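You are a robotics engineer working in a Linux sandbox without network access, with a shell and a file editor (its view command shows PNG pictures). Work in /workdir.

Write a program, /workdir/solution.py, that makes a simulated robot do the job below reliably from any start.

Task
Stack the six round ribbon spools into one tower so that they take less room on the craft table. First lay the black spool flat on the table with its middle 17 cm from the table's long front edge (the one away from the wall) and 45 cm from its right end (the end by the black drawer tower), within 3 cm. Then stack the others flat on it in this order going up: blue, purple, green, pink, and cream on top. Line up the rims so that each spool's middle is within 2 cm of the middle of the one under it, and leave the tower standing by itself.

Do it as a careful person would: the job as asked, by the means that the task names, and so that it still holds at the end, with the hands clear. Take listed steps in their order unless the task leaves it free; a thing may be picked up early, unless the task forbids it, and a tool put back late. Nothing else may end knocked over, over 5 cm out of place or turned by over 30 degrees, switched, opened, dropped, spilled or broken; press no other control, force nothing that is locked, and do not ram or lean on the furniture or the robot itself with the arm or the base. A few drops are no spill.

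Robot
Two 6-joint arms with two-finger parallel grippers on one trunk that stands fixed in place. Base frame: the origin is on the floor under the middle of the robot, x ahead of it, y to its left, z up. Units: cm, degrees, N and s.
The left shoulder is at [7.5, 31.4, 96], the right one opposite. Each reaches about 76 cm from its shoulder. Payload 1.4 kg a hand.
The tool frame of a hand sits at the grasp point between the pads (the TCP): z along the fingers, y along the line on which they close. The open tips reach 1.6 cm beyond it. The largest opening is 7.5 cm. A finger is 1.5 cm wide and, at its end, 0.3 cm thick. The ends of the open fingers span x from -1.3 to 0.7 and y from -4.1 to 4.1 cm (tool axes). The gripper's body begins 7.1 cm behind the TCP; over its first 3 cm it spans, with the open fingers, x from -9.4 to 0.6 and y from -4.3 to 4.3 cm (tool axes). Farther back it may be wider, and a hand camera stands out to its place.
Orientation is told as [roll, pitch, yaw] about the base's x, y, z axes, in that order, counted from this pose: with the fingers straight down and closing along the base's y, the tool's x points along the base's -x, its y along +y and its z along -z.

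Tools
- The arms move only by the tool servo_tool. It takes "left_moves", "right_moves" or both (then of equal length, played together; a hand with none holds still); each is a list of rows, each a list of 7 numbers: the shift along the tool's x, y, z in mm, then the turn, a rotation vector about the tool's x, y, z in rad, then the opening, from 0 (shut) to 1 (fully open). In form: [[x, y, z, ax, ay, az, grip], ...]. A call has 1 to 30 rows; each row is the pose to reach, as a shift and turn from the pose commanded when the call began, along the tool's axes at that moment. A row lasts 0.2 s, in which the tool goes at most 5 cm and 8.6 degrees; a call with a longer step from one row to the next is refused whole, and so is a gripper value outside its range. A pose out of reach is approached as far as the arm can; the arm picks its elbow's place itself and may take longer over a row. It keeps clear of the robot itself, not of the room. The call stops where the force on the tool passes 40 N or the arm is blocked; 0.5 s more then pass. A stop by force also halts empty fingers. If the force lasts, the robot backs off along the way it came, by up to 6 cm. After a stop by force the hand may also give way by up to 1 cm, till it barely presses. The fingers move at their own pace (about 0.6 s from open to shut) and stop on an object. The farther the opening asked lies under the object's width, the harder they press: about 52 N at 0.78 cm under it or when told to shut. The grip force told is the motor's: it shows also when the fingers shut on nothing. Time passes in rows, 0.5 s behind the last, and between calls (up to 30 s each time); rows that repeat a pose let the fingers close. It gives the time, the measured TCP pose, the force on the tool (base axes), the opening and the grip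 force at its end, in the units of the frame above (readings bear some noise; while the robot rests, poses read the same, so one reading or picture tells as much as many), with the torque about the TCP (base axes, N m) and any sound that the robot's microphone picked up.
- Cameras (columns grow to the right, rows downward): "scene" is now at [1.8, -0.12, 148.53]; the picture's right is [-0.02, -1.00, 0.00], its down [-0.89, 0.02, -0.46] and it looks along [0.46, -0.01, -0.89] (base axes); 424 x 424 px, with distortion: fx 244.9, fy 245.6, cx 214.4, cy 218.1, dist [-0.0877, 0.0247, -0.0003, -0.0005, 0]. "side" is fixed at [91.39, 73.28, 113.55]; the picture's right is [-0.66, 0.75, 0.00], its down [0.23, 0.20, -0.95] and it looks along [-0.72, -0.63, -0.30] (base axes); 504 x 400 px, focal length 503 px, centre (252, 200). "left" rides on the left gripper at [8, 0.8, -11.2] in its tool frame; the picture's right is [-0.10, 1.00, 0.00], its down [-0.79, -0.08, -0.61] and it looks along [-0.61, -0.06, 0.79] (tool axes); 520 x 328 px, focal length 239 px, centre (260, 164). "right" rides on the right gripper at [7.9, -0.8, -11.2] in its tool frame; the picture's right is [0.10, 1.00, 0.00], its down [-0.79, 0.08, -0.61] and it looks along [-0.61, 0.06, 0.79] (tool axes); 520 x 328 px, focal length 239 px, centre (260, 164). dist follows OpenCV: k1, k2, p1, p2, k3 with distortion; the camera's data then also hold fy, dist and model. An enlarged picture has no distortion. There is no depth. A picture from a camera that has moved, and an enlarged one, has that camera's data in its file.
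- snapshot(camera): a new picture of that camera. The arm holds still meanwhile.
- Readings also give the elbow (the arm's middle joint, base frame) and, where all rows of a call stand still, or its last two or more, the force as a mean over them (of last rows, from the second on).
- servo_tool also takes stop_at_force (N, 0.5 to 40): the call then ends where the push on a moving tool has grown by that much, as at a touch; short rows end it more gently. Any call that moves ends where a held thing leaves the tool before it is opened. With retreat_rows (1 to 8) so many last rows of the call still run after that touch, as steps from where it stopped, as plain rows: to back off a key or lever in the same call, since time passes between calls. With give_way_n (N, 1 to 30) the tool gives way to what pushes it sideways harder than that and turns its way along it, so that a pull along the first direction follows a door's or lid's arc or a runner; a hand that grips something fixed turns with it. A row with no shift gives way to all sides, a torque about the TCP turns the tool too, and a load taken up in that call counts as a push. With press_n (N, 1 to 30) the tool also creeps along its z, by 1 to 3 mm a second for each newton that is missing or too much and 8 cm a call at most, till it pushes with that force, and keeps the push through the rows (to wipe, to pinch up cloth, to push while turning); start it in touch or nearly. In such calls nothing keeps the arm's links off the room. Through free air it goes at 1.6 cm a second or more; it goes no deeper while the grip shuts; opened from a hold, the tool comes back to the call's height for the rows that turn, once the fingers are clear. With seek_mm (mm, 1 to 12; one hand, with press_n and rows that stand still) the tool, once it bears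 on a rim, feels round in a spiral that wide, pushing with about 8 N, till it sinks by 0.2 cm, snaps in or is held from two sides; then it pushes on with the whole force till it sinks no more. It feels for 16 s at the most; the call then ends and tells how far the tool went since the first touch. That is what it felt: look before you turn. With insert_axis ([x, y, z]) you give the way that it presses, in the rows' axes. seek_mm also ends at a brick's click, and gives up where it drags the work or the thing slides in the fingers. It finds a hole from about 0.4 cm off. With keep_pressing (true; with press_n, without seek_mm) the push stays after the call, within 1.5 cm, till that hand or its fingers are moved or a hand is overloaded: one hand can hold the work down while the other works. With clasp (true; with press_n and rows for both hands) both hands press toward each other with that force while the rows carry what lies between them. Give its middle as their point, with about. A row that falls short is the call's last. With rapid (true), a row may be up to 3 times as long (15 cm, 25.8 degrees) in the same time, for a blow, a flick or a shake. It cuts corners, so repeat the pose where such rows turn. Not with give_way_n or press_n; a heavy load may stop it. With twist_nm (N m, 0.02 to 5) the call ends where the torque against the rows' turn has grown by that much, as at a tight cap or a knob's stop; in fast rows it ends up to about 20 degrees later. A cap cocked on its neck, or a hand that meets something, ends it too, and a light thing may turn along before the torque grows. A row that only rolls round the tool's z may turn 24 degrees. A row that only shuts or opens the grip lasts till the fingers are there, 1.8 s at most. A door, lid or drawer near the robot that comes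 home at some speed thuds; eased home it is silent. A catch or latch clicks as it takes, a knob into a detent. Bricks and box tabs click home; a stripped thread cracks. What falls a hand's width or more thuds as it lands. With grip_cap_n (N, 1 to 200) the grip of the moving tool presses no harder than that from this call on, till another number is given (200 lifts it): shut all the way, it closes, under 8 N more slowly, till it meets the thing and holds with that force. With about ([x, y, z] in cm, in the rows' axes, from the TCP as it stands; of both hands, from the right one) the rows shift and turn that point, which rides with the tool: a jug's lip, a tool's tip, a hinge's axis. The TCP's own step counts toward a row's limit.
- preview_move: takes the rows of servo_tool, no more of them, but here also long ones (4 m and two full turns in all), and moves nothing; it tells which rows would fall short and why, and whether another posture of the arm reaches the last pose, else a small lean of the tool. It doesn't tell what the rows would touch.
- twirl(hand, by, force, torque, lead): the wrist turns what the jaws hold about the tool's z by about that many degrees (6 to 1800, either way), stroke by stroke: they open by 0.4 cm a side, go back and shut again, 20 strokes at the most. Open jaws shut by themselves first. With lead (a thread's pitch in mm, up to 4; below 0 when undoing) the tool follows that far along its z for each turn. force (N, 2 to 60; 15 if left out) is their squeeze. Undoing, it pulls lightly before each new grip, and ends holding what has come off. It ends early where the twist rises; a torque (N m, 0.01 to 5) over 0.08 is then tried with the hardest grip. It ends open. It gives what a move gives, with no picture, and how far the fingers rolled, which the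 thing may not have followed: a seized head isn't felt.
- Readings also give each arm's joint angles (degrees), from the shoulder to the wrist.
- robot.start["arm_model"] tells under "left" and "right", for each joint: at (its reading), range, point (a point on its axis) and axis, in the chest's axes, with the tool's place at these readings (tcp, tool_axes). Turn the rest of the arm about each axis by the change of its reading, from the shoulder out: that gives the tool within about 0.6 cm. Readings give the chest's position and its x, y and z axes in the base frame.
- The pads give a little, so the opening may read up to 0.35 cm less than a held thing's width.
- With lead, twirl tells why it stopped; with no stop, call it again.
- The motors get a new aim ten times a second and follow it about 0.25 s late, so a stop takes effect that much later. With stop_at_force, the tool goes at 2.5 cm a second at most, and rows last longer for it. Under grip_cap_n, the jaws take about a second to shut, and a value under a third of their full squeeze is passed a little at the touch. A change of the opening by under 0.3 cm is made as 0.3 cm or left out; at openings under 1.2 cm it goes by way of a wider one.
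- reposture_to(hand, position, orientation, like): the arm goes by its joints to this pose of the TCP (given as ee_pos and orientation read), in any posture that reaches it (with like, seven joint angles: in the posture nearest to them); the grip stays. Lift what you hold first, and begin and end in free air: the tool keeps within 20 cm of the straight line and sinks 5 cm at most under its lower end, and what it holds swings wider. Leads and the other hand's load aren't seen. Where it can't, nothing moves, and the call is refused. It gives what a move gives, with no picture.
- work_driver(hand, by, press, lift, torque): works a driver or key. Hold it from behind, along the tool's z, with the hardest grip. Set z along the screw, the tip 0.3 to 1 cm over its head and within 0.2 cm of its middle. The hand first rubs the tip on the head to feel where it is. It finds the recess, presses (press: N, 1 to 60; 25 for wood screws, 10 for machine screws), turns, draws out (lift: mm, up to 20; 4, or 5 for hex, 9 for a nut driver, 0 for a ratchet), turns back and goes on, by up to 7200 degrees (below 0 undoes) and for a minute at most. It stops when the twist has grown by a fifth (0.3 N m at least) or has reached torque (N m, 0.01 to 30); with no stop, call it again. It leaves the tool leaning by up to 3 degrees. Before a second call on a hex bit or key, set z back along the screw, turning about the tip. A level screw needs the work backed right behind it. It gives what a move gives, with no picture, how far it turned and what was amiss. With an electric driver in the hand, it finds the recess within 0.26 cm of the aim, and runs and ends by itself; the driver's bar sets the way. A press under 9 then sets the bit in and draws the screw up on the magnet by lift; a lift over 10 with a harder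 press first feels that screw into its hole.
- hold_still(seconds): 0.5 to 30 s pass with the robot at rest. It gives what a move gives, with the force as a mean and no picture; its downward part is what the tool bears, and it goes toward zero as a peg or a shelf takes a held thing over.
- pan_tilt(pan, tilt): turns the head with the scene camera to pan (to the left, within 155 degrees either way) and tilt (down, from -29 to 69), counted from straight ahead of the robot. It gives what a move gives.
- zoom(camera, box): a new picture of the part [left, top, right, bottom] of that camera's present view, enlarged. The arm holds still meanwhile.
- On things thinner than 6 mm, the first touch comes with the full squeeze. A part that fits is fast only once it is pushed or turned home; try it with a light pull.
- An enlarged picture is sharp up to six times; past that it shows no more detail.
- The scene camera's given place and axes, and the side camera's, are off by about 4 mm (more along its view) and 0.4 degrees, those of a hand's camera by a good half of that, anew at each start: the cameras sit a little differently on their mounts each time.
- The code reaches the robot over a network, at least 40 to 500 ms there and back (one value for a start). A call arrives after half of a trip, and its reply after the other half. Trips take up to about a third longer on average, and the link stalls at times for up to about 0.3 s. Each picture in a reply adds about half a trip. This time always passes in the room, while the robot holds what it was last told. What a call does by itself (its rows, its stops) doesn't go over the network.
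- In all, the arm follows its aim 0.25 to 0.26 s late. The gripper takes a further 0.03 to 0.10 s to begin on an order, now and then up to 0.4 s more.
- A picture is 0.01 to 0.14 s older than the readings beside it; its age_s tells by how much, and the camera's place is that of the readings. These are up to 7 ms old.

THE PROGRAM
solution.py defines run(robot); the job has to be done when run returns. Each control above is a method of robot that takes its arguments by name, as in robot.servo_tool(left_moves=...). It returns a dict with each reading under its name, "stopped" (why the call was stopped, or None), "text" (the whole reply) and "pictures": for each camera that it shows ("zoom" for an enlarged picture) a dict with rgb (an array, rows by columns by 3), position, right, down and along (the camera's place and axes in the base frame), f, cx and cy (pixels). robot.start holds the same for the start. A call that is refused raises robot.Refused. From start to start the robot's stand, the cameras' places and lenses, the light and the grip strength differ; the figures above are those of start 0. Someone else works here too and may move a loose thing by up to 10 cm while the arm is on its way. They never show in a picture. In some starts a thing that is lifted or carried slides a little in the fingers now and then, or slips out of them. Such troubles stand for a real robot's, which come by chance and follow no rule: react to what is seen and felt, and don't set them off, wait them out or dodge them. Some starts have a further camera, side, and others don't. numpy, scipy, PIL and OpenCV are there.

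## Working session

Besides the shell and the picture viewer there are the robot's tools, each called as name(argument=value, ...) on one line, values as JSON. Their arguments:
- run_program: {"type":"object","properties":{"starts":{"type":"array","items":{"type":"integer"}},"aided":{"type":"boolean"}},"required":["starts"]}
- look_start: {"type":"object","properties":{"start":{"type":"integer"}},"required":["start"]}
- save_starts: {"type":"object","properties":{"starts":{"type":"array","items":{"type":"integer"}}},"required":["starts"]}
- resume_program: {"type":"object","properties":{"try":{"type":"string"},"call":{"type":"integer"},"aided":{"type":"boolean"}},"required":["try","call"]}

Start 0 reads:
time: 0.0
left_ee_pos: [22.64, 49.53, 102.11]
left_orientation: [0.9, 0.0, 0.1]
left_contact_force: [0.2, 0.2, 0.2]
left_ft_torque: [0.01, -0.02, 0.01]
left_grip_width: 7.49
left_grasp_force: 0.1
left_joint angles: [-42.5, 3.3, 0.0, 91.8, 84.3, 90.6, -42.4]
left_elbow: [8.62, 32.39, 122.41]
right_ee_pos: [25.97, -8.62, 99.96]
right_orientation: [0.0, -0.3, 0.1]
right_contact_force: [0.2, 0.0, -0.4]
right_ft_torque: [0.01, 0.0, -0.01]
right_grip_width: 7.49
right_grasp_force: 0.0
right_joint angles: [41.4, 11.4, 0.0, 87.6, 80.9, 90.2, 41.2]
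right_elbow: [11.4, -25.19, 121.92]
chest position: [0.01, 0.01, 96.0]
chest axes: [[1.0, -0.0002, 0.0], [0.0002, 1.0, 0.0], [0.0, 0.0, 1.0]]
head pan, tilt: [-1.0, 62.8]
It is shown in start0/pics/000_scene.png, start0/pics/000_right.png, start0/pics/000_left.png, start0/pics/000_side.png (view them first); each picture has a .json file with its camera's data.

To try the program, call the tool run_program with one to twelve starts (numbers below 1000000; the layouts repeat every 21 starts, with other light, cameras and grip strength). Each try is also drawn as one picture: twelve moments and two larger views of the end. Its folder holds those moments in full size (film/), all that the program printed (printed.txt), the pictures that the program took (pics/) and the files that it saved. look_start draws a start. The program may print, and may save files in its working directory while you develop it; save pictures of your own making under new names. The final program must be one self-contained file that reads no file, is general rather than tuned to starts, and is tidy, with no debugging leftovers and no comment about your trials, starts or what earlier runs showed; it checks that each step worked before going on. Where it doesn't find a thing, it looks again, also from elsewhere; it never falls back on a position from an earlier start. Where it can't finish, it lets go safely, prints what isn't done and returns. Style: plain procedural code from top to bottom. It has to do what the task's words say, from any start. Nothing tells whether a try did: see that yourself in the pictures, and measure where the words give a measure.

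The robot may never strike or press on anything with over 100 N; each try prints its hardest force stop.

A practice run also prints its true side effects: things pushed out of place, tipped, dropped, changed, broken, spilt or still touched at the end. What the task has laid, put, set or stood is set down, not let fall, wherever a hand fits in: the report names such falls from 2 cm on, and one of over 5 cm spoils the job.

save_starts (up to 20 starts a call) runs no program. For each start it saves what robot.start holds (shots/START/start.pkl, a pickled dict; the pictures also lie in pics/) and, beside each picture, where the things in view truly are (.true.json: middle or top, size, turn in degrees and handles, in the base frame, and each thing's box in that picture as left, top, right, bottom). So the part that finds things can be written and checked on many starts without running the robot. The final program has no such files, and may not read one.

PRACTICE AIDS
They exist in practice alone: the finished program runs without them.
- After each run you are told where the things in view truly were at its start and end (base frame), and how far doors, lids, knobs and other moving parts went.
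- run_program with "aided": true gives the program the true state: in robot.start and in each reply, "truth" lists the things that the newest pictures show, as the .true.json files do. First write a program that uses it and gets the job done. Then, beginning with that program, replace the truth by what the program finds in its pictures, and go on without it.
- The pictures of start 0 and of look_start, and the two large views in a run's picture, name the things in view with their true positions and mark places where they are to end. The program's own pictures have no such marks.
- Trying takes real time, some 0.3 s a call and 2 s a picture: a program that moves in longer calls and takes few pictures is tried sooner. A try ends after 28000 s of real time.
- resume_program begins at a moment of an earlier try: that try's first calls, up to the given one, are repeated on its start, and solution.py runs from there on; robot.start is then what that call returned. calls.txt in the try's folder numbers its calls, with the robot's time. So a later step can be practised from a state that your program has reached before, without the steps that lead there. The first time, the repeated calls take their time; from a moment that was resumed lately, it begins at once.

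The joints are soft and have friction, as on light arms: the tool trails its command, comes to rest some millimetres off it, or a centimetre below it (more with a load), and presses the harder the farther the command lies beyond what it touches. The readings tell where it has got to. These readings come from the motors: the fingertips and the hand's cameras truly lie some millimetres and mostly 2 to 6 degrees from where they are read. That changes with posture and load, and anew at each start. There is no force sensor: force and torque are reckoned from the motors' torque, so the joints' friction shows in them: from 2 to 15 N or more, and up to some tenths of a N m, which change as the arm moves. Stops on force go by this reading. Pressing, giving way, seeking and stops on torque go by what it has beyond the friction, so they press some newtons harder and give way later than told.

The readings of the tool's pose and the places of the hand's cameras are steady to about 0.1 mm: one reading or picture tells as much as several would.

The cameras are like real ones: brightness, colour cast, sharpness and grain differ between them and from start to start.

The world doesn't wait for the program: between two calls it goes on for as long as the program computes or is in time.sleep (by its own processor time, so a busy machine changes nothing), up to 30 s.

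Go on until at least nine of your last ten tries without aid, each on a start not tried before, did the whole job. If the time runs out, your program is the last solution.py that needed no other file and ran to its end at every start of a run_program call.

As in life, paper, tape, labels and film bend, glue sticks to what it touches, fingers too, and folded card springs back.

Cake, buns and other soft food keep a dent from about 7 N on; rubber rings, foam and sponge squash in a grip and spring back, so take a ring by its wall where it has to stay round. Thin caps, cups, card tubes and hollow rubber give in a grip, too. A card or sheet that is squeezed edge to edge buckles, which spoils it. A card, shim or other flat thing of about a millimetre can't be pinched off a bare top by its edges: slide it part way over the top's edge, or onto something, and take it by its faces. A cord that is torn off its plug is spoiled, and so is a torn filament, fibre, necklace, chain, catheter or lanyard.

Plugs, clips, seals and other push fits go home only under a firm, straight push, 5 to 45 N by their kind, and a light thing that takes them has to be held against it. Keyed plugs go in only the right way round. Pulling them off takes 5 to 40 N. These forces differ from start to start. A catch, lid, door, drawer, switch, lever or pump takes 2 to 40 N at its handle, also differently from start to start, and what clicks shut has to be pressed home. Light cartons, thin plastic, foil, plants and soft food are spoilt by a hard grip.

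```bash
cd /workdir; ls -laR . | head -50; for f in start0/pics/*.json; do echo $f; cat $f; echo; done; nproc; free -g; python3 -V
```

```text
.:
total 16
drwxr-xr-x  4 agent agent 4096 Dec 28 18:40 .
drwxr-xr-x 22 root  root  4096 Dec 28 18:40 ..
drwxr-xr-x  2 agent agent 4096 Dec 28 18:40 pics
drwxr-xr-x  3 agent agent 4096 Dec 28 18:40 start0

./pics:
total 8
drwxr-xr-x 2 agent agent 4096 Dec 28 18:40 .
drwxr-xr-x 4 agent agent 4096 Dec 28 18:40 ..

./start0:
total 12
drwxr-xr-x 3 agent agent 4096 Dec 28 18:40 .
drwxr-xr-x 4 agent agent 4096 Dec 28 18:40 ..
drwxr-xr-x 2 agent agent 4096 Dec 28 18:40 pics

./start0/pics:
total 960
drwxr-xr-x 2 agent agent   4096 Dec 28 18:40 .
drwxr-xr-x 3 agent agent   4096 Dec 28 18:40 ..
-rw-r--r-- 1 agent agent    195 Jan  1  1970 000_left.json
-rw-r--r-- 1 agent agent 223481 Jan  1  1970 000_left.png
-rw-r--r-- 1 agent agent    194 Jan  1  1970 000_right.json
-rw-r--r-- 1 agent agent 253759 Jan  1  1970 000_right.png
-rw-r--r-- 1 agent agent    274 Jan  1  1970 000_scene.json
-rw-r--r-- 1 agent agent 226984 Jan  1  1970 000_scene.png
-rw-r--r-- 1 agent agent    195 Jan  1  1970 000_side.json
-rw-r--r-- 1 agent agent 246930 Jan  1  1970 000_side.png
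start0/pics/000_left.json
{"position": [14.7, 50.1, 113.32], "right": [0.0943, 0.9954, 0.0164], "down": [0.7865, -0.0845, 0.6117], "along": [0.6104, -0.0449, -0.7909], "f": 239.3, "cx": 260.0, "cy": 164.0, "age_s": 0.054}
start0/pics/000_right.json
{"position": [17.98, -9.45, 111.2], "right": [-0.1005, 0.9949, 0.0001], "down": [0.7834, 0.0791, 0.6164], "along": [0.6133, 0.062, -0.7874], "f": 239.3, "cx": 260.0, "cy": 164.0, "age_s": 0.045}
start0/pics/000_scene.json
{"position": [1.8, -0.12, 148.53], "right": [-0.0177, -0.9998, 0.0], "down": [-0.8889, 0.0157, -0.4578], "along": [0.4577, -0.0081, -0.889], "f": 244.9, "cx": 214.4, "cy": 218.1, "fy": 245.6, "dist": [-0.0877, 0.0247, -0.0003, -0.0005, 0], "model": "radial", "age_s": 0.043}
start0/pics/000_side.json
{"position": [91.39, 73.28, 113.55], "right": [-0.659, 0.7521, 0.0], "down": [0.2274, 0.1992, -0.9532], "along": [-0.7169, -0.6282, -0.3023], "f": 502.8, "cx": 252.0, "cy": 200.0, "age_s": 0.047}
2
               total        used        free      shared  buff/cache   available
Mem:               3           0           3           0           0           3
Swap:              0           0           0
Python 3.13.15
```

View /workdir/start0/pics/000_scene.png

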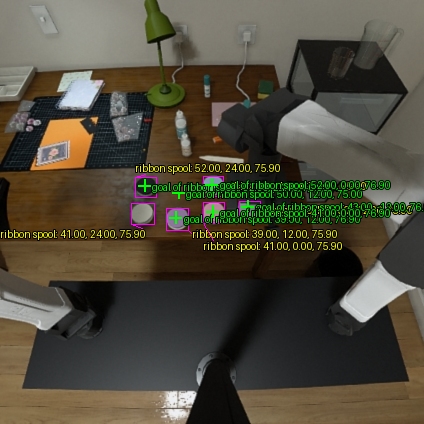

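View /workdir/start0/pics/000_right.png

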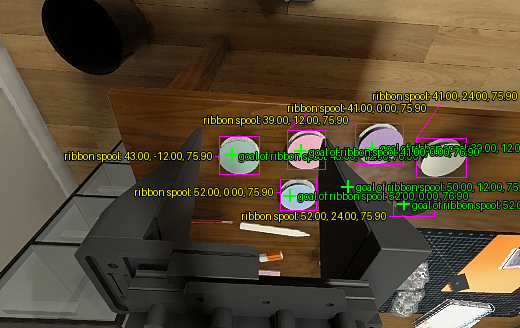

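View /workdir/start0/pics/000_left.png

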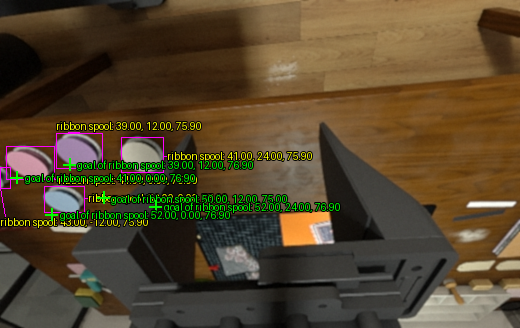

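View /workdir/start0/pics/000_side.png

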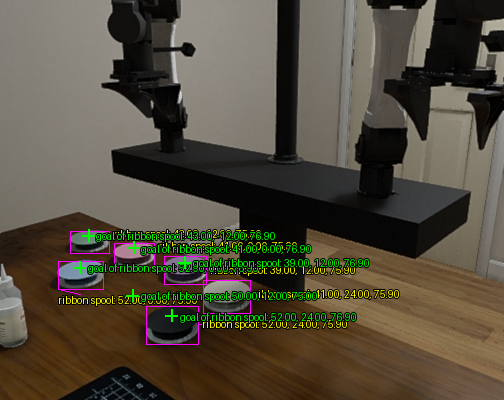

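save_starts(starts=[0,1,2,3,4,5,6,7,8,9,10,11,12,13,14,15,16,17,18,19])

```text
shots/0: start.pkl, pics/000_scene.true.json, pics/000_right.true.json, pics/000_left.true.json, pics/000_side.true.json
shots/1: start.pkl, pics/000_scene.true.json, pics/000_right.true.json, pics/000_left.true.json, pics/000_side.true.json
shots/2: start.pkl, pics/000_scene.true.json, pics/000_right.true.json, pics/000_left.true.json, pics/000_side.true.json
shots/3: start.pkl, pics/000_scene.true.json, pics/000_right.true.json, pics/000_left.true.json, pics/000_side.true.json
shots/4: start.pkl, pics/000_scene.true.json, pics/000_right.true.json, pics/000_left.true.json, pics/000_side.true.json
shots/5: start.pkl, pics/000_scene.true.json, pics/000_right.true.json, pics/000_left.true.json, pics/000_side.true.json
shots/6: start.pkl, pics/000_scene.true.json, pics/000_right.true.json, pics/000_left.true.json, pics/000_side.true.json
shots/7: start.pkl, pics/000_scene.true.json, pics/000_right.true.json, pics/000_left.true.json, pics/000_side.true.json
shots/8: start.pkl, pics/000_scene.true.json, pics/000_right.true.json, pics/000_left.true.json, pics/000_side.true.json
shots/9: start.pkl, pics/000_scene.true.json, pics/000_right.true.json, pics/000_left.true.json, pics/000_side.true.json
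shots/10: start.pkl, pics/000_scene.true.json, pics/000_right.true.json, pics/000_left.true.json, pics/000_side.true.json
shots/11: start.pkl, pics/000_scene.true.json, pics/000_right.true.json, pics/000_left.true.json, pics/000_side.true.json
shots/12: start.pkl, pics/000_scene.true.json, pics/000_right.true.json, pics/000_left.true.json, pics/000_side.true.json
shots/13: start.pkl, pics/000_scene.true.json, pics/000_right.true.json, pics/000_left.true.json, pics/000_side.true.json
shots/14: start.pkl, pics/000_scene.true.json, pics/000_right.true.json, pics/000_left.true.json, pics/000_side.true.json
shots/15: start.pkl, pics/000_scene.true.json, pics/000_right.true.json, pics/000_left.true.json, pics/000_side.true.json
shots/16: start.pkl, pics/000_scene.true.json, pics/000_right.true.json, pics/000_left.true.json, pics/000_side.true.json
shots/17: start.pkl, pics/000_scene.true.json, pics/000_right.true.json, pics/000_left.true.json, pics/000_side.true.json
shots/18: start.pkl, pics/000_scene.true.json, pics/000_right.true.json, pics/000_left.true.json, pics/000_side.true.json
shots/19: start.pkl, pics/000_scene.true.json, pics/000_right.true.json, pics/000_left.true.json, pics/000_side.true.json
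```

```bash
cd /workdir; ls shots/0 shots/0/pics; cat shots/0/pics/000_scene.true.json; echo; python3 -c "
import pickle
d=pickle.load(open('shots/0/start.pkl','rb'))
for k,v in d.items():
    if k=='pictures':
        for c,p in v.items(): print(c,{a:(b if a!='rgb' else b.shape) for a,b in p.items()})
    else: print(k,repr(v))
"
```

```text
shots/0:
pics
start.pkl

shots/0/pics:
000_left.json
000_left.png
000_left.true.json
000_right.json
000_right.png
000_right.true.json
000_scene.json
000_scene.png
000_scene.true.json
000_side.json
000_side.png
000_side.true.json
{"time_s": 0.0, "things": [{"name": "ribbon spool", "centre": [52.0, 24.0, 75.9], "size": [6.8, 7.2, 1.8], "yaw": -90.0, "tilt": 0, "foot_top_z": [75.0, 76.8], "box": [135, 177, 156, 197]}, {"name": "craft table front strip", "top": [46.5, 55.0, 75.0], "size": [160.0, 24.0], "yaw": -90.0}, {"name": "ribbon spool", "centre": [52.0, 0.0, 75.9], "size": [6.8, 7.2, 1.8], "yaw": -90.0, "tilt": 0, "foot_top_z": [75.0, 76.8], "box": [203, 176, 223, 196]}, {"name": "ribbon spool", "centre": [39.0, 12.0, 75.9], "size": [6.8, 7.2, 1.8], "yaw": -90.0, "tilt": 0, "foot_top_z": [75.0, 76.8], "box": [166, 208, 188, 230]}, {"name": "ribbon spool", "centre": [43.0, -12.0, 75.9], "size": [6.8, 7.2, 1.8], "yaw": -90.0, "tilt": 0, "foot_top_z": [75.0, 76.8], "box": [239, 201, 260, 218]}, {"name": "ribbon spool", "centre": [41.0, 0.0, 75.9], "size": [6.8, 7.2, 1.8], "yaw": -90.0, "tilt": 0, "foot_top_z": [75.0, 76.8], "box": [203, 202, 224, 223]}, {"name": "ribbon spool", "centre": [41.0, 24.0, 75.9], "size": [6.8, 7.2, 1.8], "yaw": -90.0, "tilt": 0, "foot_top_z": [75.0, 76.8], "box": [131, 203, 154, 224]}]}
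stopped None
text 'time: 0.0\nleft_ee_pos: [22.64, 49.53, 102.11]\nleft_orientation: [0.9, 0.0, 0.1]\nleft_contact_force: [0.2, 0.2, 0.2]\nleft_ft_torque: [0.01, -0.02, 0.01]\nleft_grip_width: 7.49\nleft_grasp_force: 0.1\nleft_joint angles: [-42.5, 3.3, 0.0, 91.8, 84.3, 90.6, -42.4]\nleft_elbow: [8.62, 32.39, 122.41]\nright_ee_pos: [25.97, -8.62, 99.96]\nright_orientation: [0.0, -0.3, 0.1]\nright_contact_force: [0.2, 0.0, -0.4]\nright_ft_torque: [0.01, 0.0, -0.01]\nright_grip_width: 7.49\nright_grasp_force: 0.0\nright_joint angles: [41.4, 11.4, 0.0, 87.6, 80.9, 90.2, 41.2]\nright_elbow: [11.4, -25.19, 121.92]\nchest position: [0.01, 0.01, 96.0]\nchest axes: [[1.0, -0.0002, 0.0], [0.0002, 1.0, 0.0], [0.0, 0.0, 1.0]]\nhead pan, tilt: [-1.0, 62.8]'
time 0.0
left_ee_pos [22.64, 49.53, 102.11]
left_orientation [0.9, 0.0, 0.1]
left_contact_force [0.2, 0.2, 0.2]
left_ft_torque [0.01, -0.02, 0.01]
left_grip_width 7.49
left_grasp_force 0.1
left_joint angles [-42.5, 3.3, 0.0, 91.8, 84.3, 90.6, -42.4]
left_elbow [8.62, 32.39, 122.41]
right_ee_pos [25.97, -8.62, 99.96]
right_orientation [0.0, -0.3, 0.1]
right_contact_force [0.2, 0.0, -0.4]
right_ft_torque [0.01, 0.0, -0.01]
right_grip_width 7.49
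right_grasp_force 0.0
right_joint angles [41.4, 11.4, 0.0, 87.6, 80.9, 90.2, 41.2]
right_elbow [11.4, -25.19, 121.92]
chest position [0.01, 0.01, 96.0]
chest axes [[1.0, -0.0002, 0.0], [0.0002, 1.0, 0.0], [0.0, 0.0, 1.0]]
head pan, tilt [-1.0, 62.8]
scene {'position': array([ 1.8000e+00, -1.2000e-01,  1.4853e+02]), 'right': array([-0.0177, -0.9998,  0.    ]), 'down': array([-0.8889,  0.0157, -0.4578]), 'along': array([ 0.4577, -0.0081, -0.889 ]), 'f': 244.9, 'cx': 214.4, 'cy': 218.1, 'fy': 245.6, 'dist': array([-0.0877,  0.0247, -0.0003, -0.0005,  0.    ]), 'model': 'radial', 'age_s': 0.043, 'rgb': (424, 424, 3)}
right {'position': array([ 17.98,  -9.45, 111.2 ]), 'right': array([-1.005e-01,  9.949e-01,  1.000e-04]), 'down': array([0.7834, 0.0791, 0.6164]), 'along': array([ 0.6133,  0.062 , -0.7874]), 'f': 239.3, 'cx': 260.0, 'cy': 164.0, 'age_s': 0.045, 'rgb': (328, 520, 3)}
left {'position': array([ 14.7 ,  50.1 , 113.32]), 'right': array([0.0943, 0.9954, 0.0164]), 'down': array([ 0.7865, -0.0845,  0.6117]), 'along': array([ 0.6104, -0.0449, -0.7909]), 'f': 239.3, 'cx': 260.0, 'cy': 164.0, 'age_s': 0.054, 'rgb': (328, 520, 3)}
side {'position': array([ 91.39,  73.28, 113.55]), 'right': array([-0.659 ,  0.7521,  0.    ]), 'down': array([ 0.2274,  0.1992, -0.9532]), 'along': array([-0.7169, -0.6282, -0.3023]), 'f': 502.8, 'cx': 252.0, 'cy': 200.0, 'age_s': 0.047, 'rgb': (400, 504, 3)}
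arm_model {'left': {'at': [-42.54, 3.31, 0.0, 91.83, 84.25, 90.6, -42.38], 'range': [[-148.0, 173.0], [-88.0, 118.0], [0.0, 0.0], [2.0, 175.0], [-88.0, 88.0], [2.0, 178.0], [-118.0, 118.0]], 'point': [[6.0, 30.0, -4.09], [7.48, 31.35, 0.0], [7.48, 31.35, 0.0], [8.6, 32.38, 26.36], [26.97, 49.24, 30.14], [29.94, 51.97, 22.78], [27.03, 49.35, 19.21]], 'axis': [[0.0, 0.0, -1.0], [-0.6761, 0.7368, 0.0], [0.0, 0.0, 0.0], [-0.6761, 0.7368, 0.0], [-0.6761, 0.7368, 0.0], [0.7368, 0.676, 0.0107], [-0.0008, -0.0149, 0.9999]], 'slides': [False, False, False, False, False, False, False], 'tcp': [22.64, 49.53, 6.11], 'tool_axes': [[-1.0, -0.0028, -0.0008], [-0.0028, 0.9999, 0.0149], [0.0008, 0.0149, -0.9999]]}, 'right': {'at': [41.4, 11.38, 0.0, 87.56, 80.88, 90.22, 41.25], 'range': [[-148.0, 173.0], [-88.0, 118.0], [0.0, 0.0], [2.0, 175.0], [-88.0, 88.0], [2.0, 178.0], [-118.0, 118.0]], 'point': [[6.0, -30.0, -4.09], [7.5, -28.68, 0.0], [7.5, -28.68, 0.0], [11.41, -25.23, 25.88], [30.26, -8.61, 28.0], [33.24, -5.98, 20.61], [30.3, -8.6, 17.07]], 'axis': [[0.0, 0.0, 1.0], [-0.6613, 0.7501, 0.0], [0.0, 0.0, 0.0], [-0.6613, 0.7501, 0.0], [-0.6613, 0.7501, 0.0], [-0.7501, -0.6613, -0.0032], [0.0049, -0.0008, -1.0]], 'slides': [False, False, False, False, False, False, False], 'tcp': [25.96, -8.62, 3.95], 'tool_axes': [[-1.0, -0.0026, -0.0049], [-0.0026, 1.0, -0.0008], [0.0049, -0.0008, -1.0]]}}
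```

save_starts(starts=[20,21,22,23,24,25,26,27,28,29,30,31,32,33,34,35,36,37,38,39])

```text
shots/20: start.pkl, pics/000_scene.true.json, pics/000_right.true.json, pics/000_left.true.json, pics/000_side.true.json
shots/21: start.pkl, pics/000_scene.true.json, pics/000_right.true.json, pics/000_left.true.json, pics/000_side.true.json
shots/22: start.pkl, pics/000_scene.true.json, pics/000_right.true.json, pics/000_left.true.json, pics/000_side.true.json
shots/23: start.pkl, pics/000_scene.true.json, pics/000_right.true.json, pics/000_left.true.json, pics/000_side.true.json
shots/24: start.pkl, pics/000_scene.true.json, pics/000_right.true.json, pics/000_left.true.json, pics/000_side.true.json
shots/25: start.pkl, pics/000_scene.true.json, pics/000_right.true.json, pics/000_left.true.json, pics/000_side.true.json
shots/26: start.pkl, pics/000_scene.true.json, pics/000_right.true.json, pics/000_left.true.json, pics/000_side.true.json
shots/27: start.pkl, pics/000_scene.true.json, pics/000_right.true.json, pics/000_left.true.json, pics/000_side.true.json
shots/28: start.pkl, pics/000_scene.true.json, pics/000_right.true.json, pics/000_left.true.json, pics/000_side.true.json
shots/29: start.pkl, pics/000_scene.true.json, pics/000_right.true.json, pics/000_left.true.json, pics/000_side.true.json
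shots/30: start.pkl, pics/000_scene.true.json, pics/000_right.true.json, pics/000_left.true.json, pics/000_side.true.json
shots/31: start.pkl, pics/000_scene.true.json, pics/000_right.true.json, pics/000_left.true.json, pics/000_side.true.json
shots/32: start.pkl, pics/000_scene.true.json, pics/000_right.true.json, pics/000_left.true.json, pics/000_side.true.json
shots/33: start.pkl, pics/000_scene.true.json, pics/000_right.true.json, pics/000_left.true.json, pics/000_side.true.json
shots/34: start.pkl, pics/000_scene.true.json, pics/000_right.true.json, pics/000_left.true.json, pics/000_side.true.json
shots/35: start.pkl, pics/000_scene.true.json, pics/000_right.true.json, pics/000_left.true.json, pics/000_side.true.json
shots/36: start.pkl, pics/000_scene.true.json, pics/000_right.true.json, pics/000_left.true.json, pics/000_side.true.json
shots/37: start.pkl, pics/000_scene.true.json, pics/000_right.true.json, pics/000_left.true.json, pics/000_side.true.json
shots/38: start.pkl, pics/000_scene.true.json, pics/000_right.true.json, pics/000_left.true.json, pics/000_side.true.json
shots/39: start.pkl, pics/000_scene.true.json, pics/000_right.true.json, pics/000_left.true.json, pics/000_side.true.json
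```

```bash
cd /workdir; mkdir -p dev; cat > dev/summ.py <<'E'
import pickle, json, glob, numpy as np
for s in range(40):
    d=pickle.load(open(f'shots/{s}/start.pkl','rb'))
    th={}
    for f in glob.glob(f'shots/{s}/pics/*.true.json'):
        for t in json.load(open(f))['things']:
            key=(t['name'],tuple(t.get('centre',t.get('top'))))
            th[key]=t
    print(s,'L',d['left_ee_pos'],d['left_orientation'],'R',d['right_ee_pos'],d['right_orientation'],d['head pan, tilt'],'side' in d, d['chest position'], d['scene']['position'])
    for k,t in sorted(th.items()):
        if t['name']=='ribbon spool': print('   ',t['centre'],t['size'],t['yaw'],t['tilt'],end=';')
        else: print('   ',t)
    print()
E
python3 dev/summ.py
```

```text
Traceback (most recent call last):
  File "/workdir/dev/summ.py", line 9, in <module>
    print(s,'L',d['left_ee_pos'],d['left_orientation'],'R',d['right_ee_pos'],d['right_orientation'],d['head pan, tilt'],'side' in d, d['chest position'], d['scene']['position'])
                                                                                                                                                          ~^^^^^^^^^
KeyError: 'scene'
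```

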